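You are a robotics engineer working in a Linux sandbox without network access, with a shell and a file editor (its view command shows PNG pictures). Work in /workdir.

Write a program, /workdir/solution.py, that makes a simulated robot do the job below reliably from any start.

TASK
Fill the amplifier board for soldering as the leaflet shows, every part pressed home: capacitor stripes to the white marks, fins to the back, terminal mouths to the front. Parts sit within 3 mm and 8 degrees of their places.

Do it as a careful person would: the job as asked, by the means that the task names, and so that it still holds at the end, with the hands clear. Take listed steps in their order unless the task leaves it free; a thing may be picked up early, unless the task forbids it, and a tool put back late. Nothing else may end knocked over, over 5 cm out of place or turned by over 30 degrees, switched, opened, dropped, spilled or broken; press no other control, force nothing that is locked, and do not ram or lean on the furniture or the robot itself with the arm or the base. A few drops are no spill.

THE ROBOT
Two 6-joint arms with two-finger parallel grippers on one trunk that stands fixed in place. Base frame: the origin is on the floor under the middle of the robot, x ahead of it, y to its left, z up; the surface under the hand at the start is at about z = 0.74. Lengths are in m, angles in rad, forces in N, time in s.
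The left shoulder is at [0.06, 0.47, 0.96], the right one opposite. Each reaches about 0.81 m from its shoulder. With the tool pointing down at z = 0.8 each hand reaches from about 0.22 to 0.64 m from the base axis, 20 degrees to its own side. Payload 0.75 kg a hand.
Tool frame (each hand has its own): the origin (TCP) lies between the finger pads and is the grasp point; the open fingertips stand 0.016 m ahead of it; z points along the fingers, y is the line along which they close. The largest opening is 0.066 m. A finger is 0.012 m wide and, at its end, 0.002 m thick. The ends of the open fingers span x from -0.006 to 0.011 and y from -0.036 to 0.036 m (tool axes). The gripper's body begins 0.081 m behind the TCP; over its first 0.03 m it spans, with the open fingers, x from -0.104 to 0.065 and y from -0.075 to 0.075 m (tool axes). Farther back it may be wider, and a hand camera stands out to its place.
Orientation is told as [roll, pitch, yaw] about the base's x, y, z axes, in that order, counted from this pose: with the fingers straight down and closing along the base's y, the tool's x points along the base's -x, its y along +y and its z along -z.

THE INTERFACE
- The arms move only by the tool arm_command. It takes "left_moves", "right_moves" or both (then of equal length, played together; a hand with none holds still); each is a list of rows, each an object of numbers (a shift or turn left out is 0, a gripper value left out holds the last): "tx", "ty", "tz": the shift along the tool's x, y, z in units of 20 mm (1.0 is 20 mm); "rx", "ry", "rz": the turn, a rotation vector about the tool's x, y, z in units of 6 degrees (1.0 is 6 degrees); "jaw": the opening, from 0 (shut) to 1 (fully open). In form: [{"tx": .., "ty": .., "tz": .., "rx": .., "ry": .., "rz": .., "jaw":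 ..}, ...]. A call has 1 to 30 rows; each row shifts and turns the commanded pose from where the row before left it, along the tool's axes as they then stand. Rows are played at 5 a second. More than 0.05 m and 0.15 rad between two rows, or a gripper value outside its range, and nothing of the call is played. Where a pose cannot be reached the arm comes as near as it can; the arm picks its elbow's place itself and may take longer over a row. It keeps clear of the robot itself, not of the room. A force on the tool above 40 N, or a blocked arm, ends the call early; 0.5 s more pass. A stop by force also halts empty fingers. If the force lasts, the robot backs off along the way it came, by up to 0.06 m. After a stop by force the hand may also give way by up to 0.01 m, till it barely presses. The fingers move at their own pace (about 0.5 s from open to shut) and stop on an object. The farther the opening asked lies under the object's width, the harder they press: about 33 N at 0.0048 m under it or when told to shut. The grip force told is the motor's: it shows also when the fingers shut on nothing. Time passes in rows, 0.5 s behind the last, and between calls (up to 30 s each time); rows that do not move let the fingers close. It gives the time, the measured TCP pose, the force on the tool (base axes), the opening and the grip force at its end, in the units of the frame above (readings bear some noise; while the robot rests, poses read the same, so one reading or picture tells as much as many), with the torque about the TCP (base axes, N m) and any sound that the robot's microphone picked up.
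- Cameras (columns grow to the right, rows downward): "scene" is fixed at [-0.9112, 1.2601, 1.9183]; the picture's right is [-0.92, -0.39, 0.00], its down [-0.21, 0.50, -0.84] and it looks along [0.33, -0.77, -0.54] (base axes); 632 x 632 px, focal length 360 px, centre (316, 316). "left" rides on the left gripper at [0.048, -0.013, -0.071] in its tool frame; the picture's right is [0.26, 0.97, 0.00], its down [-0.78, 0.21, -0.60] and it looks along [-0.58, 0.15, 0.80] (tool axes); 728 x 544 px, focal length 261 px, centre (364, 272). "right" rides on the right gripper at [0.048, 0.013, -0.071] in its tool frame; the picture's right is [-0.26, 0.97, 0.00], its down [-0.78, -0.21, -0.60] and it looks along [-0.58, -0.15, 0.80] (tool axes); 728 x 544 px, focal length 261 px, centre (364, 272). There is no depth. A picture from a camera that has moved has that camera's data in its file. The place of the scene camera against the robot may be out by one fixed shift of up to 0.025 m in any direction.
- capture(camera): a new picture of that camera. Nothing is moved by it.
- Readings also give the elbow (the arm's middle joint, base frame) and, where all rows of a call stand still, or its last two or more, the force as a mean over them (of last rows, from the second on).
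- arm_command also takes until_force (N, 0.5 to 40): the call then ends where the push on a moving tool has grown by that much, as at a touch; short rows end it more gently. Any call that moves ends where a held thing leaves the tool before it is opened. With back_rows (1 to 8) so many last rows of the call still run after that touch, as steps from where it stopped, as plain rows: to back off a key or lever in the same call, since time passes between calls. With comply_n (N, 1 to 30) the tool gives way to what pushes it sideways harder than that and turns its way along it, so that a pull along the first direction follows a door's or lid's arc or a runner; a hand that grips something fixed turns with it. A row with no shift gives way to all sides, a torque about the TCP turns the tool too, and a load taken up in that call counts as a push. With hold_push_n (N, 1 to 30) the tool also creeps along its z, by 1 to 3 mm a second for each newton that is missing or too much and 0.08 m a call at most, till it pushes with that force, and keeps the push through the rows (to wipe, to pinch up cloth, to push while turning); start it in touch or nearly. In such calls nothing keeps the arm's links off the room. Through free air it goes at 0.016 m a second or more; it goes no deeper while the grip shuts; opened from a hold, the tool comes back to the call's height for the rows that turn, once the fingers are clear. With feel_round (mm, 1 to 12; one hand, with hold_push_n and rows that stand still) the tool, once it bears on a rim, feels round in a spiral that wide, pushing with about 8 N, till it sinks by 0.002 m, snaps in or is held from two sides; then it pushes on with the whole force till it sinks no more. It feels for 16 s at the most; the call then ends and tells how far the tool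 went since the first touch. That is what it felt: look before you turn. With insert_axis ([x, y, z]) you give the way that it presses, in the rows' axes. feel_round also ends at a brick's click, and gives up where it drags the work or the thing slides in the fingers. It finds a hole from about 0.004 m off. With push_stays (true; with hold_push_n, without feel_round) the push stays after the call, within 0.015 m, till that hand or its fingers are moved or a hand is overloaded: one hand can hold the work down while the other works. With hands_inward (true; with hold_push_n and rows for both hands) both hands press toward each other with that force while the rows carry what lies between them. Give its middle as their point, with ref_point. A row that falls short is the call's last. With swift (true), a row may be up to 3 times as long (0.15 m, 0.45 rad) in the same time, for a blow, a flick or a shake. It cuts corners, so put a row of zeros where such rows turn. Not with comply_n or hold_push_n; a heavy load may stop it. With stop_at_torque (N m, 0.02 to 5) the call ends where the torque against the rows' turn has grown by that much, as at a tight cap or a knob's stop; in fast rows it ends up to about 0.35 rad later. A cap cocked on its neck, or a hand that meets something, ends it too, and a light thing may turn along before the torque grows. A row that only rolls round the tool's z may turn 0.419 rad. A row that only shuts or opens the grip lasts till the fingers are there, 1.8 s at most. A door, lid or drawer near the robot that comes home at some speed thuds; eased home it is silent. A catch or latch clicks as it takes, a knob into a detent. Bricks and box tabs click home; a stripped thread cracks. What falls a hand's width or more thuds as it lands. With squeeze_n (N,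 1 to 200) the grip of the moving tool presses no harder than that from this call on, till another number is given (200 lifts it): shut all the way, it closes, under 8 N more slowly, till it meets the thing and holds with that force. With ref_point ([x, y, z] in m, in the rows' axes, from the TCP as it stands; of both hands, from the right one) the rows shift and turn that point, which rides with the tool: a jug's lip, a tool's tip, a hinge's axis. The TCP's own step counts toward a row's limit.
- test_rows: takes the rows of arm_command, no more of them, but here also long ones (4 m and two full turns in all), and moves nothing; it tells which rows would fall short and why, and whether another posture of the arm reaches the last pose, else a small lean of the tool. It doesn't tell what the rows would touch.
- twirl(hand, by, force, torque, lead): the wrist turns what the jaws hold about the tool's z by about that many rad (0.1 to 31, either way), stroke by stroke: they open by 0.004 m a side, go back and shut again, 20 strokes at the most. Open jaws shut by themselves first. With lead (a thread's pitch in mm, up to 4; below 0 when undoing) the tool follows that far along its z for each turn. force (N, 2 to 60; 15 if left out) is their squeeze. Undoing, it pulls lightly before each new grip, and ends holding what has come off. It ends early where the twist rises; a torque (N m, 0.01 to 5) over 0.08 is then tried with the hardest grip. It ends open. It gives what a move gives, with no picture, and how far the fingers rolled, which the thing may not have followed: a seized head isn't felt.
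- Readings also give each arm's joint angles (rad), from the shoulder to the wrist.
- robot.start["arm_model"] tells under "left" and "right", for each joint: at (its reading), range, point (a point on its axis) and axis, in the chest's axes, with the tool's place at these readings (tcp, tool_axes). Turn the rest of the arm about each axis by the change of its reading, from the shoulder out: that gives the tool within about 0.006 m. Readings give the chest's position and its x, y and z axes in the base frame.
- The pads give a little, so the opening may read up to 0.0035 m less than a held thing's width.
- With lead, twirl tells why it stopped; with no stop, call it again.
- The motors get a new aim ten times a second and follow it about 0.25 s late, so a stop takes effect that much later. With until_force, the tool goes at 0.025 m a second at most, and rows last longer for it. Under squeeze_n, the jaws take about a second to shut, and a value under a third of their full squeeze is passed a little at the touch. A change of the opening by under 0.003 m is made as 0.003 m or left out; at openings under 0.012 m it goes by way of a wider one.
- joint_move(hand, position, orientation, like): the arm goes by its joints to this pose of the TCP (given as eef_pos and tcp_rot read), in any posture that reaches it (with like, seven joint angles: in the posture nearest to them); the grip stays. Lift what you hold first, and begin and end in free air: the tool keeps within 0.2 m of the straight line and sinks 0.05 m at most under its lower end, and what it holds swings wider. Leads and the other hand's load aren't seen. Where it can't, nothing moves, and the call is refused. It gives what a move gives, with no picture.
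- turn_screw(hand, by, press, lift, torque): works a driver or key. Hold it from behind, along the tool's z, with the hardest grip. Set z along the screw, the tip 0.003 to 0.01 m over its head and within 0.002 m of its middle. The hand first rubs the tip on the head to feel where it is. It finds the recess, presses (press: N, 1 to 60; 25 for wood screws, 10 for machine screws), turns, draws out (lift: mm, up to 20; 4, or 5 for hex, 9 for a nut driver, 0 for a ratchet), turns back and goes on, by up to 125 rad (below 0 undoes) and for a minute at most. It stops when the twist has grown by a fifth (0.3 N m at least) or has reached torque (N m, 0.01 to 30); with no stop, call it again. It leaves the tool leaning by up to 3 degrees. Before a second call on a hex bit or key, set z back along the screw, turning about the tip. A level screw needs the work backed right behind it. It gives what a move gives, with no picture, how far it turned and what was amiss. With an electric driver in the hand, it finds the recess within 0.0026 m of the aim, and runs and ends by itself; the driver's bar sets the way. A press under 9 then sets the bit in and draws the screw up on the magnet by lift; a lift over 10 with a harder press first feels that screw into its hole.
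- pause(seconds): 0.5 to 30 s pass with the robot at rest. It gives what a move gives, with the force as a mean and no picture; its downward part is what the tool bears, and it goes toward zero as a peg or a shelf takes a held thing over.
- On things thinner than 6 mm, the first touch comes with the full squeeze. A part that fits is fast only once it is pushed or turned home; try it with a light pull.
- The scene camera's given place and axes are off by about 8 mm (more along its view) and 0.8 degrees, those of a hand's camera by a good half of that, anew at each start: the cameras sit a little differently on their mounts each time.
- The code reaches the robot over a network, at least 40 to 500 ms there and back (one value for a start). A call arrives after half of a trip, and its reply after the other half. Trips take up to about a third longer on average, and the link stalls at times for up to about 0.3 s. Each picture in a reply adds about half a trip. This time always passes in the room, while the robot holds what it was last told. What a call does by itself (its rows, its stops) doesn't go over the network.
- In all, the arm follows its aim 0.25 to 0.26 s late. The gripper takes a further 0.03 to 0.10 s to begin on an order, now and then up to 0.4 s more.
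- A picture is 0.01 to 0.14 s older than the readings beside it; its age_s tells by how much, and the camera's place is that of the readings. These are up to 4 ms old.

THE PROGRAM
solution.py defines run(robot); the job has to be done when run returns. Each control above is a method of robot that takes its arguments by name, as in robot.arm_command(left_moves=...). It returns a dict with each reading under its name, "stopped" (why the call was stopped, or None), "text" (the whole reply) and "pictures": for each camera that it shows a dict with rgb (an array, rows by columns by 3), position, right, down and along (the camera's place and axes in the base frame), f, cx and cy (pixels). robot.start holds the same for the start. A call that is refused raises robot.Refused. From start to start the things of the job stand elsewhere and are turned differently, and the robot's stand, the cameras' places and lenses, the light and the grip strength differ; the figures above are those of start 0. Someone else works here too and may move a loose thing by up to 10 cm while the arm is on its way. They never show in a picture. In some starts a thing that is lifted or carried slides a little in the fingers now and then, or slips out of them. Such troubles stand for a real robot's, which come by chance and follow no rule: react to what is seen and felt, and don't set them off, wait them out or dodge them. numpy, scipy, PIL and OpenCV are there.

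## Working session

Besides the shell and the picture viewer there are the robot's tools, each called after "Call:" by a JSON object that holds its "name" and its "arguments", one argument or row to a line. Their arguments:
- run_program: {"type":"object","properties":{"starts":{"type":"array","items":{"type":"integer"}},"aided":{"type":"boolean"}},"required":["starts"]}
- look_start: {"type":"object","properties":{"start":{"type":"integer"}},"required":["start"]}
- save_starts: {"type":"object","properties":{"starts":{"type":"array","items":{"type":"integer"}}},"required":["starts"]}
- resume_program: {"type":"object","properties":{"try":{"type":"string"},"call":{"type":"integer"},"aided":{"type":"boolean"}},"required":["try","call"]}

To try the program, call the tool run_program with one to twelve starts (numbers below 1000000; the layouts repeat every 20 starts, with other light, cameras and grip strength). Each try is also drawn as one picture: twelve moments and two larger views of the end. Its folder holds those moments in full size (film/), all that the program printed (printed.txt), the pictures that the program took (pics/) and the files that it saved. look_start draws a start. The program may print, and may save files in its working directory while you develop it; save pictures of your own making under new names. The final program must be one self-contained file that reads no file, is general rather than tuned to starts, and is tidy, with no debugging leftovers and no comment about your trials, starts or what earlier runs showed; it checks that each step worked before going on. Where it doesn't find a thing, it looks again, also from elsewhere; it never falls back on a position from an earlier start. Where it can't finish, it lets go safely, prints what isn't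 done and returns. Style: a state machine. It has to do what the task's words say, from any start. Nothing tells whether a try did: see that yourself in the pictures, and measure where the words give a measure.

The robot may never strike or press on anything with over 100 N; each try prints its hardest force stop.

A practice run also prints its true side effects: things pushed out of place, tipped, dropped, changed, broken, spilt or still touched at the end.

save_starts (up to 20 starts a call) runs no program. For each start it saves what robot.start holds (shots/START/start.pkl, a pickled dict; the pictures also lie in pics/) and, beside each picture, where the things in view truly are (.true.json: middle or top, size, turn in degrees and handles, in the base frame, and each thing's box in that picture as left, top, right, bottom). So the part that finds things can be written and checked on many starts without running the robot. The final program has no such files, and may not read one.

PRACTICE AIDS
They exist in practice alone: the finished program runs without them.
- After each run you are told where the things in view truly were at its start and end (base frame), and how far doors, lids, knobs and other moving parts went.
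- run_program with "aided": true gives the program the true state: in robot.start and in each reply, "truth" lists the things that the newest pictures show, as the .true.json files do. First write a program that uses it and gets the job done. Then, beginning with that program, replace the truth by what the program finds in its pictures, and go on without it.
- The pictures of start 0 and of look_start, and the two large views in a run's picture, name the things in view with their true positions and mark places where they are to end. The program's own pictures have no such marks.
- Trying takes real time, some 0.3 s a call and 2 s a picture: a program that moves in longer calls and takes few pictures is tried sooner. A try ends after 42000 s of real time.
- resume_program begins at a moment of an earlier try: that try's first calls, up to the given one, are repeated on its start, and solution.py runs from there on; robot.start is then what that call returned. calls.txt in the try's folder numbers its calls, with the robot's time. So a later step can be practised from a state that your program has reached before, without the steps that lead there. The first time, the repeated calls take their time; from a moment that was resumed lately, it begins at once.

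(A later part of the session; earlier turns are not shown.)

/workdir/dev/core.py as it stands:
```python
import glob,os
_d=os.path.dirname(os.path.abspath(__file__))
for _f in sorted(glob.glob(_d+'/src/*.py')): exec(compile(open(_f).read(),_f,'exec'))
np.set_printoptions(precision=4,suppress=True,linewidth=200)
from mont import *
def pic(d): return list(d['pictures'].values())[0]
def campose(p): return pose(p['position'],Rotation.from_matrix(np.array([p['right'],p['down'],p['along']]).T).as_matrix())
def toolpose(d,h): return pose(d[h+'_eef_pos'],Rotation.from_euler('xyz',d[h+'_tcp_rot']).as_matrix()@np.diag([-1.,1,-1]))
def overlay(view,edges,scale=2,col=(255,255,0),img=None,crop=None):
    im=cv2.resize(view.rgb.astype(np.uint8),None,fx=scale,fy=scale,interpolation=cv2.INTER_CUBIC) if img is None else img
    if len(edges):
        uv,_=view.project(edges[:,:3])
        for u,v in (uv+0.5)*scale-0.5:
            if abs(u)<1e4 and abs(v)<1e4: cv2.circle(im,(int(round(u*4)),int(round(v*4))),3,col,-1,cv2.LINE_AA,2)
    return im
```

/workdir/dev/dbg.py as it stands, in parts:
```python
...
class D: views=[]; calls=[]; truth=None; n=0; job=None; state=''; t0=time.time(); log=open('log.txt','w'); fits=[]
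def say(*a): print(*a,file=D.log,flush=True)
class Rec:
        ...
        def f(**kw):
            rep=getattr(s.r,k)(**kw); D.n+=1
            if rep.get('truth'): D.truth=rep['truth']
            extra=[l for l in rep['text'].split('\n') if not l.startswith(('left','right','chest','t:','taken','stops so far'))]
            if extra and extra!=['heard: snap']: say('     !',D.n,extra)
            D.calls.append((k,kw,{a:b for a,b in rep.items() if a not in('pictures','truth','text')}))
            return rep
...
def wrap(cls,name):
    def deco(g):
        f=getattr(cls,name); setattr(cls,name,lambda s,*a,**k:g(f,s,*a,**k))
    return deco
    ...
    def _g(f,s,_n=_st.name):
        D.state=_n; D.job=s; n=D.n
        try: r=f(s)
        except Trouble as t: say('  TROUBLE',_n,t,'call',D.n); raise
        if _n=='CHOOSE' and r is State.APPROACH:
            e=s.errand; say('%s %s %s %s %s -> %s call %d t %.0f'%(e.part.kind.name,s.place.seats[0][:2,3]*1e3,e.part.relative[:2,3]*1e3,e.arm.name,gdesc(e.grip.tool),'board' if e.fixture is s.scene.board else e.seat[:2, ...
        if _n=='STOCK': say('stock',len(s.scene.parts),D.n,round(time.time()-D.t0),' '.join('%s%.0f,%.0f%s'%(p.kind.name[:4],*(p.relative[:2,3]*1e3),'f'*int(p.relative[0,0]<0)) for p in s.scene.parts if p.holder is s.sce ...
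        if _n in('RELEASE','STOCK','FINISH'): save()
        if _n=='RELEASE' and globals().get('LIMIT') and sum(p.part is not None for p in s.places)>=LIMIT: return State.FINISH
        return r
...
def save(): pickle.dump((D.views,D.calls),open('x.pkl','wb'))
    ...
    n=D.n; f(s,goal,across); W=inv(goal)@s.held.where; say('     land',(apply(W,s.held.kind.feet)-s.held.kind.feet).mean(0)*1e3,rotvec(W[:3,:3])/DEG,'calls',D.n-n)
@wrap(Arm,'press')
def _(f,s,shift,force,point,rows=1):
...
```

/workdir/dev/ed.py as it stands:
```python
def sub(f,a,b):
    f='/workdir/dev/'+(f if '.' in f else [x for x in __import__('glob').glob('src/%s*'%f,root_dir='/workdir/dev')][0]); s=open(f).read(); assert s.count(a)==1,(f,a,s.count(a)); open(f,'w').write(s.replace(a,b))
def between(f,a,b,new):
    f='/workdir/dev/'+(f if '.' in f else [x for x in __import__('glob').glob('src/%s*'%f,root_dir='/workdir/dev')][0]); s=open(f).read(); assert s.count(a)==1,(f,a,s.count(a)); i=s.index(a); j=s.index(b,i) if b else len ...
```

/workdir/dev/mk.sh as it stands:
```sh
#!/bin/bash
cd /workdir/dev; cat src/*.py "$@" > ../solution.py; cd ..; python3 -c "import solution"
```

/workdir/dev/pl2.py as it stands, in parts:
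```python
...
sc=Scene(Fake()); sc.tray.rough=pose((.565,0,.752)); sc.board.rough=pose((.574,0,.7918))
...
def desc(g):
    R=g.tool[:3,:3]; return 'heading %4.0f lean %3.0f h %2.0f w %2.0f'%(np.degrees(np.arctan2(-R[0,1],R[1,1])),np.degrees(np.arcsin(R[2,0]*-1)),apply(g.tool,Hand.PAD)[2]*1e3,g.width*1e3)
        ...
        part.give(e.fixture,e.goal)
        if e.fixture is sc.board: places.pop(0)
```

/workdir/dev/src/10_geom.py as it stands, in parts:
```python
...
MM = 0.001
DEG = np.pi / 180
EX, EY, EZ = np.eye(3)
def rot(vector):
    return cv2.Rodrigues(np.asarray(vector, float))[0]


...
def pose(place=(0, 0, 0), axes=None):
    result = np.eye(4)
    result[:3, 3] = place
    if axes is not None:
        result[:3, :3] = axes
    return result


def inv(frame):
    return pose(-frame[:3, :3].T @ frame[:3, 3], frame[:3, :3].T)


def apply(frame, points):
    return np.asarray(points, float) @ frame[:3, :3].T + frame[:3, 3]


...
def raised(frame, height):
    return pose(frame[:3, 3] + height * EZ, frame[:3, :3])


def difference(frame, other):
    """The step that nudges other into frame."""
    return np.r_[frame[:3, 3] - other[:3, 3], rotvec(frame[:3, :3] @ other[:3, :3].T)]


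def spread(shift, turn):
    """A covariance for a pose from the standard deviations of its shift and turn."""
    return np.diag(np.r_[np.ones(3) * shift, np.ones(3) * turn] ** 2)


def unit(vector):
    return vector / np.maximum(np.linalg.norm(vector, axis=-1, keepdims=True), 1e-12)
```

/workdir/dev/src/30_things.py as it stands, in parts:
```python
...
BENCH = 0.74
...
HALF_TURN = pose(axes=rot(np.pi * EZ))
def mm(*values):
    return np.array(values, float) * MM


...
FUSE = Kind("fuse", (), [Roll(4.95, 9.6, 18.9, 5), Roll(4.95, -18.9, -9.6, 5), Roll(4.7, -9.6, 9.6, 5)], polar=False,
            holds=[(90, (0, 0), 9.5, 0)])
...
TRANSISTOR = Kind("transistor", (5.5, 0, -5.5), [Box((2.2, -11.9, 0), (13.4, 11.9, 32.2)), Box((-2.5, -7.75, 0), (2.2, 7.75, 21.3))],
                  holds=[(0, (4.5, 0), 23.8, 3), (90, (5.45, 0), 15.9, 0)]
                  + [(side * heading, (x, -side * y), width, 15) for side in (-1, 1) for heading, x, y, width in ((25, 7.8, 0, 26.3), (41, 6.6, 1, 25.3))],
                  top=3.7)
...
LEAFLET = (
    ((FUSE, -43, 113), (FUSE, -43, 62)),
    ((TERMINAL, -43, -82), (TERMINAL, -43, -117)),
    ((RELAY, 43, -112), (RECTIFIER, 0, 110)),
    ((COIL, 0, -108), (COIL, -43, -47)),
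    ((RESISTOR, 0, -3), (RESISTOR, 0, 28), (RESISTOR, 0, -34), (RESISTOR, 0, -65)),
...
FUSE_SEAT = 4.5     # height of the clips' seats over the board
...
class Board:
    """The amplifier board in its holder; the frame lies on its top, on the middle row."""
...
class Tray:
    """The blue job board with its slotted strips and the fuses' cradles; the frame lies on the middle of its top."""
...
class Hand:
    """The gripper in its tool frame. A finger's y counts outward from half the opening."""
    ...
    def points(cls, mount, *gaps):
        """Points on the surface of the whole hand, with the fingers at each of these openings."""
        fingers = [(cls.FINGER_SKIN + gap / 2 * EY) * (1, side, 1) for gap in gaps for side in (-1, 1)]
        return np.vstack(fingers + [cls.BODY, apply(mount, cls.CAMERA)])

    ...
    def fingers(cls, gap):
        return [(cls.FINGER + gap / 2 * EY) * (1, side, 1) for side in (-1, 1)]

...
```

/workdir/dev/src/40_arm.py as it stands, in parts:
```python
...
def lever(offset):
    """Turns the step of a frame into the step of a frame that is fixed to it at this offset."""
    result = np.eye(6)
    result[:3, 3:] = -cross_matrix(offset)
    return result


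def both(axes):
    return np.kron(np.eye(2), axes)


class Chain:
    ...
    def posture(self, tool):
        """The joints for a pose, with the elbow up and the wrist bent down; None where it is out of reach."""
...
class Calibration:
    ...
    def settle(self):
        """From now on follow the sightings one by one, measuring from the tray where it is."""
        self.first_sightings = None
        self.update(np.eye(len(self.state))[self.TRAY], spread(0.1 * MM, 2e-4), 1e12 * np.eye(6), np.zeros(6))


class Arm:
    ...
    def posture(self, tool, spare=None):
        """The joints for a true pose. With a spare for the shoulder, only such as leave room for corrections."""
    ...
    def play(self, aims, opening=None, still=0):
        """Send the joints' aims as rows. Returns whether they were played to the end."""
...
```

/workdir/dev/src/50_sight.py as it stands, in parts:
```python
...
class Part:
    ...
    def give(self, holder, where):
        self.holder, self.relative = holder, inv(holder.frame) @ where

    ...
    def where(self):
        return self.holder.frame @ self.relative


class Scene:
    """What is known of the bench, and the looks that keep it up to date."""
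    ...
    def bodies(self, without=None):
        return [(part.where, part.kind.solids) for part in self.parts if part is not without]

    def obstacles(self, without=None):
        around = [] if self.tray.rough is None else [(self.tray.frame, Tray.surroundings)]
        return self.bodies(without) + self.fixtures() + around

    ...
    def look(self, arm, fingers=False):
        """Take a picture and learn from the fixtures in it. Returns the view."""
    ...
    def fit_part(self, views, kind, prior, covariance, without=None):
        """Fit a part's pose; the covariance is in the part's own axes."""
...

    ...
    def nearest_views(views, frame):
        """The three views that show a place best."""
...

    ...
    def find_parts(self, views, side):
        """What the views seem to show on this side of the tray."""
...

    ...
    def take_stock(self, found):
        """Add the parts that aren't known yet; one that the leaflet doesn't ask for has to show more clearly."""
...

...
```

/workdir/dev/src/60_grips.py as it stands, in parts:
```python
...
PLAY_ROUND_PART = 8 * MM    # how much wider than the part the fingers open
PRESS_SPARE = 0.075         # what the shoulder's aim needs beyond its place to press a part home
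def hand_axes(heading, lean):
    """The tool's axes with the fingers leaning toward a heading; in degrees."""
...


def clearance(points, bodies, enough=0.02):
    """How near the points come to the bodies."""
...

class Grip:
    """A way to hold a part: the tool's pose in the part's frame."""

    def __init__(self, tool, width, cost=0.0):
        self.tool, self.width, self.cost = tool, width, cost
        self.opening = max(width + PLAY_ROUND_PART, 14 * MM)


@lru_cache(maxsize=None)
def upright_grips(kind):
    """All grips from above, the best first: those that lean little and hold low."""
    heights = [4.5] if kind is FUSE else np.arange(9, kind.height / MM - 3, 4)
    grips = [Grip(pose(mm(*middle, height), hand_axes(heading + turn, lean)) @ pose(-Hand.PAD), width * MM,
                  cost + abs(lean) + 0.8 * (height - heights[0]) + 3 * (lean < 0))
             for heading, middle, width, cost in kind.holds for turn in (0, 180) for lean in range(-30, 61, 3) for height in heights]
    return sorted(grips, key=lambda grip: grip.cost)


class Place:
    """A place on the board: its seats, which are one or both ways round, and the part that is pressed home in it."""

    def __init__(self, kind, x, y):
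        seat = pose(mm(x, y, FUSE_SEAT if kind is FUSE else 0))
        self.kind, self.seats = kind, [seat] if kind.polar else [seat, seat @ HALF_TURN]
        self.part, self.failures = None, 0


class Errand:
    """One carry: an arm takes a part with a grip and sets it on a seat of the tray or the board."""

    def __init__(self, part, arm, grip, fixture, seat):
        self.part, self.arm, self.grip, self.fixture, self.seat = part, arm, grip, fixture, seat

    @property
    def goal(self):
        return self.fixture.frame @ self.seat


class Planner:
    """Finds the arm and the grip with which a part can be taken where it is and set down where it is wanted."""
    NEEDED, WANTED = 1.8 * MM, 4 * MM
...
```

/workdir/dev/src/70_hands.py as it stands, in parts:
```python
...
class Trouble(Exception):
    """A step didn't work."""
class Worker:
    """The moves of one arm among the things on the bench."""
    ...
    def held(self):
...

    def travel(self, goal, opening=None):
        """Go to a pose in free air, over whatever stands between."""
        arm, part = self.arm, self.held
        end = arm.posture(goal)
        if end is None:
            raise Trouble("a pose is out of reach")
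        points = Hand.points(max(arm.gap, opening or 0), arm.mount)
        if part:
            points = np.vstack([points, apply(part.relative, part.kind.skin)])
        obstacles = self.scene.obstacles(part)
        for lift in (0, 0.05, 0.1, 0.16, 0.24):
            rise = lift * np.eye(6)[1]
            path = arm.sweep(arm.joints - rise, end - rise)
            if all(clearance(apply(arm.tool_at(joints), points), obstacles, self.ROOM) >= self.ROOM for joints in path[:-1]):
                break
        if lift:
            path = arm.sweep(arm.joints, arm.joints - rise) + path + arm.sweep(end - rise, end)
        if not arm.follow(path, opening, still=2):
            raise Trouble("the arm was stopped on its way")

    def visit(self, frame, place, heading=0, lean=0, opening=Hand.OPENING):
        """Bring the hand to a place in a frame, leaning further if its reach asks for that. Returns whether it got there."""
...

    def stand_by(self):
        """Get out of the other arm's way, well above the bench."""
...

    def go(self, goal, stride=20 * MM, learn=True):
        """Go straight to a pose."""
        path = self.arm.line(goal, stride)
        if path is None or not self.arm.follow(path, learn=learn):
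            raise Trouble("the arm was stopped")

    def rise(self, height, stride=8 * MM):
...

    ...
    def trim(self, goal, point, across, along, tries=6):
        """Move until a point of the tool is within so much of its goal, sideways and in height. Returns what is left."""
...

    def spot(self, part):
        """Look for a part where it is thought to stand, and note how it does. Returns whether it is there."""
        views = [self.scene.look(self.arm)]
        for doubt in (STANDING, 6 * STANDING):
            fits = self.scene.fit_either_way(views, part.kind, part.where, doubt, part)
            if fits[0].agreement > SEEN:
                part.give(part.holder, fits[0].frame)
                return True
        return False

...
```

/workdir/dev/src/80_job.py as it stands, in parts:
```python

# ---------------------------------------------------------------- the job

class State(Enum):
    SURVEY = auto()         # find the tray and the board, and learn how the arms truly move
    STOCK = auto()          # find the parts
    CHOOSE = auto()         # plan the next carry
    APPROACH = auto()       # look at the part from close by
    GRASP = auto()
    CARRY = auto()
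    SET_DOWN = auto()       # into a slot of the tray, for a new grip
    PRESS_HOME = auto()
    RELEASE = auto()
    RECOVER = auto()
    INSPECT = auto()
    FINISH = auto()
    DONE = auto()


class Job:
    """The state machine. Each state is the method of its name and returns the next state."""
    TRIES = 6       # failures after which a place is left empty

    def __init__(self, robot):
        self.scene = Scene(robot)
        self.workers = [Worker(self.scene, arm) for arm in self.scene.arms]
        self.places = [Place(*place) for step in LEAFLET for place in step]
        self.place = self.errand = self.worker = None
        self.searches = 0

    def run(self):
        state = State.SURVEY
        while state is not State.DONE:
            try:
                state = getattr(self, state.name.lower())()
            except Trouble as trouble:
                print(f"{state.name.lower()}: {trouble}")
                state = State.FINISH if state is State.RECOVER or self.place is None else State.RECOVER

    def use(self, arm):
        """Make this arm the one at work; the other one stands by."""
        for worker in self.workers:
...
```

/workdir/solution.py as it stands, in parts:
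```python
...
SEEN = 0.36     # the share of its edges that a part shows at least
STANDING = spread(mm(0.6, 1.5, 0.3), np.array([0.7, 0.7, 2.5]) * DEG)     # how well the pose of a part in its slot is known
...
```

```bash
cd /workdir/dev && python3 - <<'E'
from ed import *
between('60','class Grip:',None,'''class Grip:
    """A way to hold a part: the tool's pose in the part's frame. With no width, the shut fingertips stand on it."""

    def __init__(self, tool, width, cost=0.0):
        self.tool, self.width, self.cost = tool, width, cost
        self.opening = max(width + PLAY_ROUND_PART, 14 * MM) if width else 0.0

    def is_like(self, other):
        step = difference(self.tool, other.tool)
        return self.width == other.width and np.linalg.norm(step[:3]) < 3.5 * MM and np.linalg.norm(step[3:]) < 11 * DEG


def pad_places(kind, heading, lean):
    """Where the pads may lie on a part, in mm from the middle of a hold."""
    if kind is FUSE:        # so that the leaning fingers stand midway between the clips
        return [rot(heading * DEG * EZ) @ (0.13 * lean + 0.2, 0, 4.7 + 0.06 * abs(lean))]
    over_corners = heading % 90 and not kind.round
    return [height * EZ for height in np.arange(9, kind.height / MM - (11 if over_corners else 3), 4)]


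@lru_cache(maxsize=None)
def upright_grips(kind):
    """All grips from above, the best first: those that lean little and hold low."""
    grips = [Grip(pose((np.r_[middle, 0] + pad) * MM, hand_axes(heading + turn, lean)) @ pose(-Hand.PAD), width * MM,
                  cost + abs(lean) + 0.8 * max(pad[2] - 9, 0) + 3 * (lean < 0))
             for heading, middle, width, cost in kind.holds for turn in (0, 180) for lean in range(-30, 61, 3)
             for pad in pad_places(kind, heading + turn, lean)]
    return sorted(grips, key=lambda grip: grip.cost)


@lru_cache(maxsize=None)
def pushes(kind):
    """All ways to set the shut fingertips on a part, the best first."""
    return [Grip(pose(kind.top, hand_axes(heading, lean)) @ pose(-Hand.TIP), 0.0, lean) for lean in range(0, 61, 3) for heading in range(0, 360, 15)]


class Place:
    """A place on the board: its seats, which are one or both ways round, the part that stands in it, and whether that is home."""

    def __init__(self, kind, x, y):
        seat = pose(mm(x, y, FUSE_SEAT if kind is FUSE else 0))
        self.kind, self.seats = kind, [seat] if kind.polar else [seat, seat @ HALF_TURN]
        self.part, self.home, self.failures = None, False, 0

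    def height_of(self, relative):
        """How high a part with this pose on the board stands over its seat; infinite where its feet are beside it."""
        misses = [apply(inv(seat) @ relative, self.kind.feet) - self.kind.feet for seat in self.seats]
        return min(miss[:, 2].max() if np.abs(miss[:, :2]).max() < 3 * MM else np.inf for miss in misses)


class Errand:
    """One carry: an arm takes a part with a grip and sets it on a seat of the tray or the board."""

    def __init__(self, part, arm, grip, fixture, seat):
        self.part, self.arm, self.grip, self.fixture, self.seat = part, arm, grip, fixture, seat

    @property
    def goal(self):
        return self.fixture.frame @ self.seat


class Planner:
    """Finds the arm and the grip with which a part can be taken where it is and set down where it is wanted."""
    LEAST, NEEDED, WANTED = 0.4 * MM, 1.7 * MM, 4 * MM      # room round the hand

    def __init__(self, scene, part):
        self.scene, self.part = scene, part
        self.obstacles = scene.obstacles(part)

    def cost(self, arm, grip, frame, spare=0.03, needed=NEEDED):
        """What it costs to have the hand there with this grip; infinite where it can't be."""
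        tool = frame @ grip.tool
        joints = arm.posture(tool, spare)
        if joints is None or arm.posture(raised(tool, 45 * MM), 0.0) is None:
            return np.inf
        room = clearance(apply(tool, Hand.points(arm.mount, grip.opening, grip.width)), self.obstacles, self.WANTED)
        return np.inf if room < needed else 5 * (self.WANTED - room) / MM + 30 * max(0.75 - joints[2], 0) + 0.5 * abs(joints[5])

    def options(self, grips, frames, spare=0.03):
        """The ways to hold the part in one of these poses, the cheapest first, as (cost, arm, grip, number of the pose)."""
        found, cheapest = [], np.inf
        for grip in grips:
            if grip.cost > cheapest + 45:
                break
            for arm in self.scene.arms:
                for number, frame in enumerate(frames):
                    found.append((grip.cost + self.cost(arm, grip, frame, spare), arm, grip, number))
                    cheapest = min(cheapest, found[-1][0])
        return sorted((option for option in found if option[0] < np.inf), key=lambda option: option[0])

    def cheapest(self, options, frame, bound=np.inf):
        """The cheapest of the options that suit another pose as well, with its cost in all. Grips that failed cost more."""
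        found = None
        for option in options:
            cost, arm, grip, _ = option
            if cost >= bound:
                break
            cost += self.cost(arm, grip, frame)
            if cost < bound:
                cost += 8 * sum(map(grip.is_like, self.part.failed_grips))
            if cost < bound:
                found, bound = option, cost
        return found, bound

    def free_seats(self):
        """The seats on the tray that have room for the part."""
        kind, tray, others = self.part.kind, self.scene.tray.frame, self.scene.bodies(self.part)
        spots = [mm(x, side * y, Tray.TOP) for x in Tray.ROWS for side in (-1, 1) for y in range(Tray.SLOT[0] + 20, Tray.SLOT[1] - 19, 25)]
        spots = [mm(x, y, Tray.CRADLE_SEAT) for x, y in Tray.CRADLES] if kind is FUSE else spots
        seats = [pose(spot) @ turn for spot in spots for turn in (np.eye(4), HALF_TURN)]
        seats += [pose(mm(Tray.LEDGE, y, 0)) for y in (0, -40, 40) if kind is TRANSISTOR]
        return [seat for seat in seats if clearance(apply(tray @ seat, kind.skin), others) > 12 * MM]

    def puts(self, place):
        return self.options(upright_grips(self.part.kind), [self.scene.board.frame @ seat for seat in place.seats], PRESS_SPARE)

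    def route(self, place, puts):
        """The first errand on the way to a place on the board: straight there, or to a seat on the tray for a new grip."""
        part, tray = self.part, self.scene.tray
        put, _ = self.cheapest(puts, part.where)
        if put:
            return Errand(part, put[1], put[2], self.scene.board, place.seats[put[3]])
        takes, errand, bound = self.options(upright_grips(part.kind), [part.where]), None, np.inf
        for stop in self.free_seats() if takes else ():
            put, second = self.cheapest(puts, tray.frame @ stop, bound - takes[0][0] / 2)
            take, first = self.cheapest(takes, tray.frame @ stop, 2 * (bound - second)) if put else (None, None)
            if take:
                errand, bound = Errand(part, take[1], take[2], tray, stop), first / 2 + second
        return errand

    def way_back(self, arm, grip):
        """The errand that sets the held part on the tray again; None where no seat suits its grip."""
        tray = self.scene.tray
        costs = [(self.cost(arm, grip, tray.frame @ seat, 0.01, self.LEAST), seat) for seat in self.free_seats()]
        cost, seat = min(costs, key=lambda pair: pair[0] + 100 * np.linalg.norm((tray.frame @ pair[1] - self.part.where)[:3, 3]), default=(np.inf, None))
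        return Errand(self.part, arm, grip, tray, seat) if cost < np.inf else None


def next_errand(scene, places, parts):
    """Pair parts of one kind with places so that the grips are good, and plan for the first place. None where there is no way."""
    planners = [Planner(scene, part) for part in parts]
    puts = [planners[0].puts(place) for place in places]
    costs = np.empty((len(places), len(parts)))
    for (i, j), _ in np.ndenumerate(costs):
        distance = np.linalg.norm((scene.board.frame @ places[i].seats[0] - parts[j].where)[:3, 3])
        costs[i, j] = min(planners[j].cheapest(puts[i], parts[j].where)[1], 150) + 200 * distance ** 2 - 1000 * (distance < 10 * MM)
    costs[0] -= 1000        # the first place gets a part even where there are too few
    partner = linear_sum_assignment(costs)[1][0]
    routes = (planners[j].route(places[0], puts[0]) for j in sorted(range(len(parts)), key=lambda j: j != partner))
    return next(filter(None, routes), None)
''')

sub('70','Hand.points(max(arm.gap, opening or 0), arm.mount)','Hand.points(arm.mount, max(arm.gap, opening or 0))')
between('70','    def spot(self, part):',None,'''    def look(self):
        view = self.scene.look(self.arm)
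        if self.scene.tray.lost or self.scene.board.lost:
            raise Trouble("the tray or the board isn't where it was")
        return view

    def spot(self, part, doubt=STANDING):
        return self.scene.spot([self.look()], part, doubt)

    def check_held(self, slide=0.5 * MM, pivot=2 * DEG):
        """Look how the part lies between the fingers."""
        arm, part = self.arm, self.held
        if arm.gap < 2 * MM:
            raise Trouble(f"the {part.kind.name} has left the fingers")
        views = [self.look()]
        about = lever(part.relative[:3, 3] - Hand.PAD)
        slope = both(part.relative[:3, :3].T) @ about
        fits = []
        for doubt in (spread((slide, 0.4 * MM, slide), (1.5 * DEG, pivot, 1.5 * DEG)), spread(mm(3, 0.5, 3), np.array([3, 10, 3]) * DEG)):
            fits.append(self.scene.fit_part(views, part.kind, part.where, slope @ doubt @ slope.T, part))
            if fits[-1].agreement > 0.5:
                break
        best = max(fits, key=lambda fit: fit.evidence)
        if best.agreement < SEEN:
            raise Trouble(f"the {part.kind.name} isn't seen between the fingers")
        part.give(arm, best.frame)

    def astray(self, goal, leeway):
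        """How far the held part's feet are beside their seat, as a share of the leeway along the seat's x and y."""
        feet = self.held.kind.feet
        return np.linalg.norm((apply(inv(goal) @ self.held.where, feet) - feet).mean(0)[:2] / leeway)

    def land(self, goal, leeway):
        """Lower the held part until its feet touch their seat, aiming off by how it missed before."""
        part = self.held
        tool, feet, depth = goal @ inv(part.relative), apply(part.relative, part.kind.feet.mean(0)), part.kind.depth
        aim = tool
        for attempt in range(8):
            self.trim(raised(aim, depth + 7 * MM), feet, 1.0 * MM, 2.5 * MM, 4)
            self.go(raised(aim, depth - 2 * MM), 4 * MM, learn=False)
            if self.astray(goal, leeway) < 1 + 0.04 * attempt:
                return
            aim = pose(-0.4 * np.clip(self.miss(tool, feet), -1.5 * MM, 1.5 * MM) * (1, 1, 0)) @ aim
            self.go(raised(aim, depth + 7 * MM), learn=False)
        raise Trouble(f"the {part.kind.name} can't be brought over its seat")

    def pressing(self, tool, point, forces, feet=None):
        """Press a point of the tool down ever harder. After each step, yields the force and the point's height over its place in a pose.

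        A part can swing about the fingers' closing line, so the hand is kept over it that way, and braced where it overhangs the part's feet.
        """
        arm, ahead, rest = self.arm, unit(np.cross(tool[:3, 1], EZ)), apply(tool, point)
        overhang, tall = (0, 1) if feet is None else (np.clip(0, min((feet - rest) @ ahead), max((feet - rest) @ ahead)), (rest - feet[0])[2])
        bias, forces, waits = 0.0, list(forces), 3
        while forces:
            miss = self.miss(tool, point)
            drift = miss @ ahead
            bias = np.clip(bias - 700 * np.sign(drift) * max(abs(drift) - 0.5 * MM, 0), -3, 3)
            brace = np.sign(overhang) * max(forces[0] * abs(overhang) - self.GRIP_MOMENT, 0) / tall
            if not arm.press(-1.2 * drift * ahead - np.clip(miss[2], 0, 2 * MM) * EZ, (brace + bias) * ahead - forces[0] * EZ, rest + miss, 2):
                return
            miss = self.miss(tool, point)
            yield forces[0], miss[2]
            if abs(miss @ ahead) > 4 * MM or arm.force[2] > 34:
                return
            if abs(miss @ ahead) > 1.5 * MM and waits:
                waits -= 1
            else:
                forces.pop(0)

    def press(self, goal, leeway, forces, done):
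        """Press the landed part until done(height over its seat) holds, or it sticks or slips. Returns the height that it was left at."""
        part, height = self.held, np.inf
        for force, height in self.pressing(goal @ inv(part.relative), Hand.PAD, forces, apply(goal, part.kind.feet)):
            stuck = height > 0.7 * part.kind.depth and self.astray(goal, leeway) > 1.3
            if done(height) or stuck or height < -2.5 * MM:
                break
        self.ease()
        return height

    def push(self, tool, forces, done):
        """Push a standing part with the shut fingertips, which are to end at this pose, until done() holds. Returns the last force."""
        self.trim(raised(tool, 14 * MM), Hand.TIP, 1.0 * MM, 2.5 * MM)
        self.go(tool, 4 * MM, learn=False)
        force, miss = 0, self.miss(tool, Hand.TIP)
        if np.hypot(*miss[:2]) < 2.5 * MM:
            for force, height in self.pressing(raised(self.arm.tool, -miss[2]), Hand.TIP, forces):
                if done() or height < -4 * MM:
                    break
            self.ease()
        return force

    def ease(self):
        """Stop pressing; the board may have crept meanwhile."""
        self.arm.press(np.zeros(3), -1e-6 * EZ, apply(self.arm.tool, Hand.PAD), 2)
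        self.scene.board.doubt(1 * MM, 0.3 * DEG)

    def open(self):
        self.arm.play([], max(self.arm.gap + PLAY_ROUND_PART + 1 * MM, 14 * MM), still=1)
''')

open('src/80_job.py','w').write('''

# ---------------------------------------------------------------- the job

class State(Enum):
    SURVEY = auto()         # find the tray and the board, and learn how the arms truly move
    STOCK = auto()          # find the parts
    CHOOSE = auto()         # plan the next carry
    EXAMINE = auto()        # make sure which way round a part stands
    APPROACH = auto()       # look at the part from close by
    GRASP = auto()
    CARRY = auto()
    SET_DOWN = auto()       # on the tray, for a new grip
    INSERT = auto()
    RELEASE = auto()
    PUSH = auto()           # with the fingertips, where the grip couldn't press the part home
    RECOVER = auto()
    LAY_DOWN = auto()       # let go of a part that no seat takes
    INSPECT = auto()
    FINISH = auto()
    DONE = auto()


class Job:
    """The state machine. Each state is the method of its name and returns the next state."""
    TRIES = 8           # failures after which a place is left as it is
    PATIENCE = 25       # troubles without progress after which the job is given up
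    GRIP_FORCES, PUSH_FORCES = (5, 10, 14, 18, 22), (5, 10, 15, 19, 23, 26, 29, 32)

    def __init__(self, robot):
        self.scene = Scene(robot)
        self.workers = [Worker(self.scene, arm) for arm in self.scene.arms]
        self.places = [Place(*place) for step in LEAFLET for place in step]
        self.place, self.worker, self.errand = self.places[0], self.workers[0], None
        self.searches = self.inspections = self.troubles = 0

    def run(self):
        state = State.SURVEY
        while state is not State.DONE:
            try:
                state = getattr(self, state.name.lower())()
            except (Trouble, self.scene.robot.Refused, np.linalg.LinAlgError) as trouble:
                print(f"{state.name.lower()}: {trouble}")
                state = self.after_trouble(state)
        left = [place.kind.name for place in self.places if not place.home]
        print(f"Not pressed home: {', '.join(left)}." if left else "All parts are pressed home.")

    def after_trouble(self, state):
        self.troubles += 1
        self.place.failures += state is not State.INSPECT
        if state is State.FINISH:
            return State.DONE
        if self.troubles < self.PATIENCE and state is not State.SURVEY:
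            return State.RECOVER
        return State.LAY_DOWN if self.worker.held and state is not State.LAY_DOWN else State.FINISH

    def use(self, arm):
        """Make this arm the one at work; the other one stands by."""
        for worker in self.workers:
            if worker.arm is not arm:
                worker.stand_by()
        self.worker = self.workers[self.scene.arms.index(arm)]
        return self.worker

    def loose_parts(self, kind):
        seated = [place.part for place in self.places]
        return [part for part in self.scene.parts if part.kind is kind and part not in seated]

    def open_places(self):
        return [place for place in self.places if not place.home and place.failures < self.TRIES]

    def forget(self, part):
        """A part isn't where it was thought to be."""
        self.scene.parts.remove(part)
        for place in self.places:
            if place.part is part:
                place.part, place.home = None, False

    # finding things

    def survey(self):
        scene = self.scene
        for arm in scene.arms:
            worker, side = self.use(arm), arm.side
            worker.find_fixtures()
            for x, y, z, heading, lean, opening in ((-15, 200, 150, 0, 10, 66), (-45, 100, 120, -25, 20, 40), (-5, 0, 120, -40, 42, 20),
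                                                    (-85, 30, 120, -50, 20, 66), (-45, 140, 120, -90, 0, 66), (-15, 280, 120, 60, 0, 40)):
                if worker.visit(scene.tray.frame, mm(x, side * y, z), side * heading, lean, opening * MM):
                    scene.look(arm, fingers=True)
        scene.calibration.settle()
        return State.STOCK

    def stock(self):
        scene = self.scene
        x, y, heading = ((0, 0, 0), (-20, 35, 15), (15, -30, -20))[self.searches % 3]
        self.searches += 1
        found = []
        for arm in sorted(scene.arms, key=lambda arm: arm is not self.worker.arm):
            worker, side, views = self.use(arm), arm.side, []
            for row, along in ((-100, 315), (-40, 315), (20, 315), (20, 245), (-40, 245), (-100, 245), (-120, 60)):
                if worker.visit(scene.tray.frame, mm(row + x, side * (along + y), 103), side * heading):
                    views.append(worker.look())
            found += scene.find_parts(views, side)
        scene.take_stock(found)
        return State.CHOOSE

    def look_closely(self, part, doubt=STANDING):
        """Look at a part from the front until it is seen and its way round is sure. Returns whether it is seen."""
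        worker = self.use(min(self.scene.arms, key=lambda arm: np.linalg.norm(arm.shoulder - part.where[:3, 3])))
        seen = False
        for x, y, heading in ((-15, 0, 0), (-40, 20, -20), (-5, -20, 25)):
            if worker.visit(pose(part.where[:3, 3]), mm(x, y * worker.arm.side, 75), heading * worker.arm.side, 20):
                seen |= worker.spot(part, doubt)
            if seen and part.facing >= SURE:
                break
        return seen

    def examine(self):
        part = self.errand.part
        if not self.look_closely(part):
            self.forget(part)
            raise Trouble(f"the {part.kind.name} isn't where it was")
        if part.facing < SURE:
            raise Trouble(f"it isn't clear which way round the {part.kind.name} stands")
        return State.CHOOSE

    # one part's way

    def choose(self):
        if not self.open_places():
            return State.INSPECT
        place = self.place = self.open_places()[0]
        if place.part:
            return State.PUSH
        parts = self.loose_parts(place.kind)
        places = [other for other in self.open_places() if other.kind is place.kind and other.part is None]
        self.errand = next_errand(self.scene, places, parts) if parts else None
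        if self.errand is None:
            place.failures += 2
            return State.STOCK
        return State.APPROACH if self.errand.part.facing >= SURE else State.EXAMINE

    def approach(self):
        part, grip, worker = self.errand.part, self.errand.grip, self.use(self.errand.arm)
        planned = part.where
        worker.travel(raised(planned @ grip.tool, self.hover()), grip.opening)
        if not worker.spot(part) and not self.look_closely(part):
            self.forget(part)
            raise Trouble(f"the {part.kind.name} isn't where it was")
        step = difference(raised(part.where @ grip.tool, self.hover()), worker.arm.tool)
        if np.linalg.norm(step[:3]) > 20 * MM or np.linalg.norm(step[3:]) > 10 * DEG or part.facing < SURE:
            self.place.failures += 1
            return State.CHOOSE
        return State.GRASP

    def hover(self):
        return max(45 * MM, self.over_top() + 8 * MM)

    def over_top(self):
        """How far the hand has to be over its grip for the fingers to clear the part."""
        return self.errand.part.kind.height - apply(self.errand.grip.tool, Hand.PAD)[2] + 13 * MM

    def grasp(self):
        part, grip, worker, arm = self.errand.part, self.errand.grip, self.worker, self.errand.arm
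        part.failed_grips.append(grip)      # until it has worked
        goal = part.where @ grip.tool
        worker.trim(raised(goal, self.over_top()), Hand.PAD, 1.5 * MM, 3 * MM)
        worker.go(goal, 6 * MM)
        if np.linalg.norm(worker.trim(goal, Hand.PAD, 1.0 * MM, 1.5 * MM)) > 3.5 * MM:
            raise Trouble(f"the fingers don't get down to the {part.kind.name}")
        arm.play([], 0, still=1)
        if not -5 * MM < arm.gap - grip.width < 2 * MM or arm.gap < 2 * MM:
            raise Trouble(f"the fingers don't hold the {part.kind.name} as planned")
        part.give(arm, part.where)
        part.relative[1, 3] -= apply(part.relative, apply(grip.tool, Hand.PAD))[1]      # the fingers have centred it
        worker.rise(12 * MM, 4 * MM)
        worker.rise(self.hover() - 12 * MM)
        self.check_grip(0.8 * MM, 3 * DEG)
        return State.CARRY

    def true_grip(self):
        return Grip(inv(self.errand.part.relative), self.errand.grip.width)

    def check_grip(self, *doubts):
        """Look how the part is held, and make sure that the hand has room at its seat."""
        errand = self.errand
        self.worker.check_held(*doubts)
        if Planner(self.scene, errand.part).cost(errand.arm, self.true_grip(), errand.goal, 0.0, Planner.LEAST) == np.inf:
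            raise Trouble(f"the {errand.part.kind.name} is held so that the hand has no room at its seat")

    def carry(self):
        errand = self.errand
        self.worker.travel(raised(errand.goal @ inv(errand.part.relative), 45 * MM))
        self.check_grip()
        return State.INSERT if errand.fixture is self.scene.board else State.SET_DOWN

    def land(self, leeway):
        errand, worker = self.errand, self.worker
        worker.go(raised(errand.goal @ inv(errand.part.relative), errand.part.kind.depth + 12 * MM), 8 * MM)
        self.check_grip()
        worker.land(errand.goal, leeway)

    def set_down(self):
        errand, leeway = self.errand, mm(0.9, 3)
        for _ in range(4):
            self.land(leeway)
            if self.worker.press(errand.goal, leeway, (3, 5, 7), lambda height: height < 1.0 * MM) < 1.5 * MM:
                errand.part.give(errand.fixture, errand.goal)
                return State.RELEASE
        raise Trouble(f"the {errand.part.kind.name} doesn't go into its slot")

    def insert(self):
        """Land the part and press it in, anew from above where it doesn't enter."""
        errand, worker, place, board = self.errand, self.worker, self.place, self.scene.board
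        part, arm = errand.part, errand.arm
        leeway = mm(1.5, 0.7) if place.kind is FUSE else mm(1.3, 1.3)
        for entered in (0.65, 0.7, 0.8):
            self.land(leeway)
            arm.sounds = ""
            height = worker.press(errand.goal, leeway, self.GRIP_FORCES, lambda height: "snap" in arm.sounds)
            if "snap" in arm.sounds:
                place.part, place.home, self.troubles = part, True, 0
                part.give(board, errand.goal)
                return State.RELEASE
            part.give(arm, raised(part.where, max(2 * MM - height, 0)))     # it may have slipped between the fingers
            worker.check_held(2 * MM, 4 * DEG)
            if place.height_of(inv(board.frame) @ part.where) < entered * part.kind.depth:
                place.part = part
                part.give(board, part.where)
                return State.RELEASE
        part.facing = 0.0
        raise Trouble(f"the {part.kind.name} doesn't go in")

    def release(self):
        part, worker = self.errand.part, self.worker
        part.failed_grips.clear()
        worker.open()
        worker.rise(self.hover())
        self.check_standing(part)
        return State.CHOOSE

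    def check_standing(self, part, doubt=STANDING):
        """Look whether a part stands where it was left."""
        if not self.worker.spot(part, doubt) and not self.look_closely(part, doubt):
            self.forget(part)
            raise Trouble(f"the {part.kind.name} isn't seen where it was left")
        if self.place.part is part and self.place.height_of(part.relative) == np.inf:
            self.place.part, self.place.home = None, False
            raise Trouble(f"the {part.kind.name} stands beside its place")

    def push(self):
        place, part = self.place, self.place.part
        seat = max((self.scene.board.frame @ seat for seat in place.seats), key=lambda seat: seat[:3, 0] @ part.where[:3, 0])
        options = Planner(self.scene, part).options(pushes(part.kind), [seat], PRESS_SPARE)
        if not options:
            raise Trouble(f"the fingertips can't get at the {part.kind.name}")
        _, arm, grip, _ = options[min(3 * place.failures, len(options) - 1)]
        worker, lean = self.use(arm), spread(mm(0.6, 0.6, 1.5), 2 * DEG)
        worker.travel(raised(seat @ grip.tool, 35 * MM), grip.opening)
        self.check_standing(part, lean)
        top = apply(part.where, part.kind.top) - apply(seat, part.kind.top)
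        arm.sounds = ""
        force = worker.push(pose(top * (1, 1, 0)) @ seat @ grip.tool, self.PUSH_FORCES, lambda: "snap" in arm.sounds)
        worker.rise(35 * MM)
        if "snap" in arm.sounds:
            part.give(part.holder, seat)
        self.check_standing(part, lean)
        place.home = "snap" in arm.sounds or force > 25 and place.height_of(part.relative) < 1.0 * MM
        if not place.home:
            raise Trouble(f"the {part.kind.name} isn't home")
        self.troubles = 0
        return State.CHOOSE

    # when things go wrong

    def recover(self):
        """Get clear, find the tray and the board again if they are lost, and bring a held part back to the tray."""
        worker, scene = self.worker, self.scene
        worker.arm.play([], still=2)
        if worker.held and worker.arm.gap < 2 * MM:
            self.forget(worker.held)
        if not worker.held:
            worker.open()
        worker.get_clear()
        if scene.tray.lost or scene.board.lost:
            worker.find_fixtures()
        if not worker.held:
            return State.CHOOSE
        if self.place.failures > self.TRIES + 2:
            return State.LAY_DOWN
        errand = Planner(scene, worker.held).way_back(worker.arm, self.true_grip())
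        self.errand = errand or self.errand
        return State.CARRY if errand else State.LAY_DOWN

    def lay_down(self):
        """Lower the held part onto a bare stretch of the tray and let go."""
        worker, tray = self.worker, self.scene.tray.frame
        part, arm = worker.held, worker.arm
        if not worker.visit(tray, mm(-115, arm.side * 130, 90)):
            raise Trouble("there is no place to lay the part down")
        lowest = min(apply(part.where, part.kind.skin)[:, 2].min(), apply(arm.tool, Hand.TIP)[2])
        worker.rise(tray[2, 3] - lowest)
        self.forget(part)
        worker.open()
        worker.get_clear()
        return State.CHOOSE if self.troubles < self.PATIENCE else State.FINISH

    # the end

    def inspect(self):
        """Look the board over; what isn't seen home is taken up again."""
        scene, views, doubt = self.scene, [], spread(mm(0.6, 0.6, 1.0), 1.5 * DEG)
        self.inspections += 1
        if self.inspections > 3:
            return State.FINISH
        for arm in sorted(scene.arms, key=lambda arm: arm is not self.worker.arm):
            worker = self.use(arm)
            for x, y, heading in ((-50, 120, 0), (10, 100, -20), (-40, 40, -20)):
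                if worker.visit(scene.board.frame, mm(x, arm.side * y, 85), arm.side * heading, 20):
                    views.append(worker.look())
        for place in self.places:
            part = place.part
            if part and not scene.spot(scene.nearest_views(views, part.where), part, doubt) and not self.look_closely(part, doubt):
                self.forget(part)
            elif part and place.height_of(part.relative) == np.inf:
                place.home, place.failures = False, self.TRIES      # pulling it out would tear the board from its holder
            elif part and place.height_of(part.relative) > 2.5 * MM:
                place.home = False
        return State.CHOOSE if self.open_places() else State.FINISH

    def finish(self):
        for worker in self.workers:
            worker.stand_by()
        return State.DONE


def run(robot):
    Job(robot).run()
''')
sub('70','''    def go(self, goal, stride=20 * MM, learn=True):''','''    def find_fixtures(self):
        side = self.arm.side
        lookouts = ((0.47, 0.15, -20), (0.40, 0.05, -10), (0.45, 0.3, -35), (0.5, 0.0, 0), (0.35, 0.2, 10))
        if not any(self.visit(np.eye(4), (x, side * y, BENCH + 0.26), side * heading, 25) and self.scene.survey(self.arm) for x, y, heading in lookouts):
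            raise Trouble("the tray and the board aren't found")

    def get_clear(self):
        """Rise until the fingers are over all things."""
        height = min(Board.LEVEL + 75 * MM - self.arm.tool[2, 3], 60 * MM)
        if height > 0:
            self.rise(height)

    def go(self, goal, stride=20 * MM, learn=True):''')
sub('pl2.py',"if e.fixture is sc.board: places.pop(0)","""if e.fixture is sc.board:
            o=P.options(pushes(kind),[e.goal],PRESS_SPARE); print('      push',o[0][1].name,desc(o[0][2]),round(o[0][0]),len(o)); places.pop(0)""")
E
timeout 570 python3 pl2.py
```

```text
fuse              [-0.04  0.11] [0.46 0.04] left heading  -90 lean   3 h  5 w 10 -> [0.53 0.11] 1.0 costs 3 0 9 t 0
      push left heading  165 lean  -0 h 15 w  0 4 169
fuse              [-0.04  0.06] [ 0.46 -0.04] left heading   90 lean -21 h  6 w 10 -> [0.53 0.06] 1.0 costs 24 9 12 t 0
      push left heading  -45 lean  12 h 15 w  0 13 149
terminal block    [-0.04 -0.08] [ 0.49 -0.21] right heading  -90 lean -12 h  9 w 13 -> [ 0.53 -0.08] 1.0 costs 15 1 1 t 1
      push right heading   45 lean   9 h 24 w  0 10 151
terminal block    [-0.04 -0.12] [ 0.56 -0.28] right heading  -90 lean  -0 h  9 w 13 -> [ 0.53 -0.12] 1.0 costs 0 1 4 t 0
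      push right heading -165 lean  -0 h 24 w  0 3 178
relay             [ 0.04 -0.11] [ 0.64 -0.28] right heading  180 lean   9 h 13 w 29 -> [ 0.49 -0.23] -1.0 costs 15 0 0 t 2
relay             [ 0.04 -0.11] [ 0.49 -0.23] right heading  180 lean -27 h 13 w 29 -> [ 0.62 -0.11] 1.0 costs 36 0 1 t 0
      push right heading   30 lean  24 h 31 w  0 24 72
rectifier         [0.   0.11] [0.49 0.35] left heading   90 lean -21 h  9 w  6 -> [0.57 0.11] 1.0 costs 24 1 3 t 1
      push left heading  -30 lean  15 h 27 w  0 15 119
coil              [ 0.   -0.11] [ 0.56 -0.21] right heading   30 lean  12 h 13 w 18 -> [ 0.57 -0.11] 1.0 costs 15 0 3 t 15
      push right heading   30 lean  15 h 27 w  0 15 118
coil              [-0.04 -0.05] [0.56 0.35] left heading  -50 lean  33 h 13 w 18 -> [ 0.53 -0.05] 1.0 costs 36 1 2 t 8
      push right heading   45 lean  15 h 27 w  0 16 155
resistor          [ 0. -0.] [0.56 0.28] left heading  -36 lean  33 h 13 w 17 -> [ 0.57 -0.  ] 1.0 costs 51 0 2 t 4
      push right heading   45 lean  33 h 32 w  0 33 86
resistor          [0.   0.03] [0.49 0.21] left heading  -36 lean  27 h 13 w 17 -> [0.57 0.03] 1.0 costs 45 0 1 t 3
      push left heading  -45 lean  27 h 32 w  0 29 94
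resistor          [ 0.   -0.03] [ 0.56 -0.35] right heading   36 lean  27 h 13 w 17 -> [ 0.57 -0.03] 1.0 costs 45 0 0 t 2
      push right heading   45 lean  27 h 32 w  0 27 91
resistor          [ 0.   -0.07] [ 0.49 -0.28] right heading   -0 lean  27 h 13 w 14 -> [ 0.57 -0.07] 1.0 costs 33 1 4 t 1
      push right heading   45 lean  21 h 32 w  0 22 97
slim capacitor    [0.   0.06] [0.49 0.28] left heading  150 lean -21 h  9 w 13 -> [0.57 0.06] 1.0 costs 24 0 1 t 7
      push left heading  -45 lean  21 h 29 w  0 23 97
slim capacitor    [-0.04 -0.01] [ 0.49 -0.35] right heading   60 lean  21 h 13 w 13 -> [ 0.53 -0.01] 1.0 costs 24 1 2 t 4
      push right heading   45 lean  21 h 29 w  0 22 153
medium capacitor  [0.04 0.02] [0.56 0.21] left heading  -50 lean  39 h 21 w 18 -> [0.62 0.02] 1.0 costs 49 1 1 t 8
      push left heading  -45 lean  39 h 37 w  0 40 41
medium capacitor  [-0.04  0.02] [ 0.64 -0.35] right heading   60 lean  27 h 13 w 18 -> [0.53 0.02] 1.0 costs 30 1 4 t 7
      push left heading  -45 lean  21 h 37 w  0 22 151
transistor        [ 0.04 -0.02] [0.64 0.28] left heading   -0 lean   9 h  9 w 24 -> [0.41 0.04] 1.0 costs 12 4 0 t 4
transistor        [ 0.04 -0.02] [0.41 0.04] right heading   41 lean  39 h 13 w 25 -> [ 0.61 -0.02] 1.0 costs 57 0 2 t 1
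      push right heading   45 lean  39 h 38 w  0 41 38
transistor        [ 0.04 -0.06] [ 0.64 -0.21] right heading   -0 lean  39 h 13 w 24 -> [ 0.61 -0.06] 1.0 costs 45 1 4 t 1
      push right heading   30 lean  33 h 38 w  0 33 46
big capacitor     [0.04 0.07] [0.64 0.35] left heading  -30 lean  -0 h  9 w 30 -> [0.56 0.21] 1.0 costs 0 4 0 t 23
big capacitor     [0.04 0.07] [0.56 0.21] left heading  -30 lean  30 h 13 w 30 -> [0.62 0.07] 1.0 costs 33 0 1 t 9
      push left heading  -30 lean  30 h 47 w  0 32 48
big capacitor     [0.04 0.11] [0.64 0.21] left heading  -30 lean  21 h 13 w 30 -> [0.62 0.11] 1.0 costs 24 0 3 t 5
      push left heading  -30 lean  24 h 47 w  0 24 77
```

```bash
cd /workdir/dev && python3 - <<'E'
from ed import *
between('dbg.py',"@wrap(Arm,'press')",None,'''@wrap(Worker,'pressing')
def _(f,s,tool,point,forces,feet=None):
    ahead=unit(np.cross(tool[:3,1],EZ)); B=np.array([ahead,np.cross(EZ,ahead),EZ]); out=[]
    try:
        for force,h in f(s,tool,point,forces,feet):
            out.append('%d:%.1f,%.1f,%.1f(%d)%s'%(force,*(B@s.miss(tool,point)*1e3),s.arm.force[2],'S'*('snap' in s.arm.sounds and D.state!='SET_DOWN'))); yield force,h
    finally: say('     %s'%D.state[:4].lower(),*out)
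def run(robot):
    try: Job(Rec(robot)).run()
    finally: save(); print('calls',D.n,'time',round(time.time()-D.t0))
''')
sub('dbg.py',"if _n in('RELEASE','STOCK','FINISH'): save()","if _n in('PUSH','INSPECT','EXAMINE','RECOVER','LAY_DOWN'): say('  ',_n,'->',r.name,D.n,'home',sum(p.home for p in s.places))\n        if _n in('RELEASE','STOCK','FINISH','RECOVER'): save()")
sub('dbg.py',"sum(p.part is not None for p in s.places)>=LIMIT","sum(p.home for p in s.places)>=LIMIT")
E
cat > lg.sh <<'E'
#!/bin/bash
# compact log; second arg: all
sed -E 's/ +/ /g; s/\[ /[/g; s/ \]/]/g' /workdir/runs/$1*/log.txt | awk -v all="$2" '/^ (appro|carry|grasp|inser|set_d|relea|push|exami|inspe) +v[0-9]/{ if (all=="") next; sub(/ [0-9.\/]+ mv/," mv"); print; next} {print}' | cut -c1-200
E
./mk.sh dbg.py
```

```text
(no output)
```

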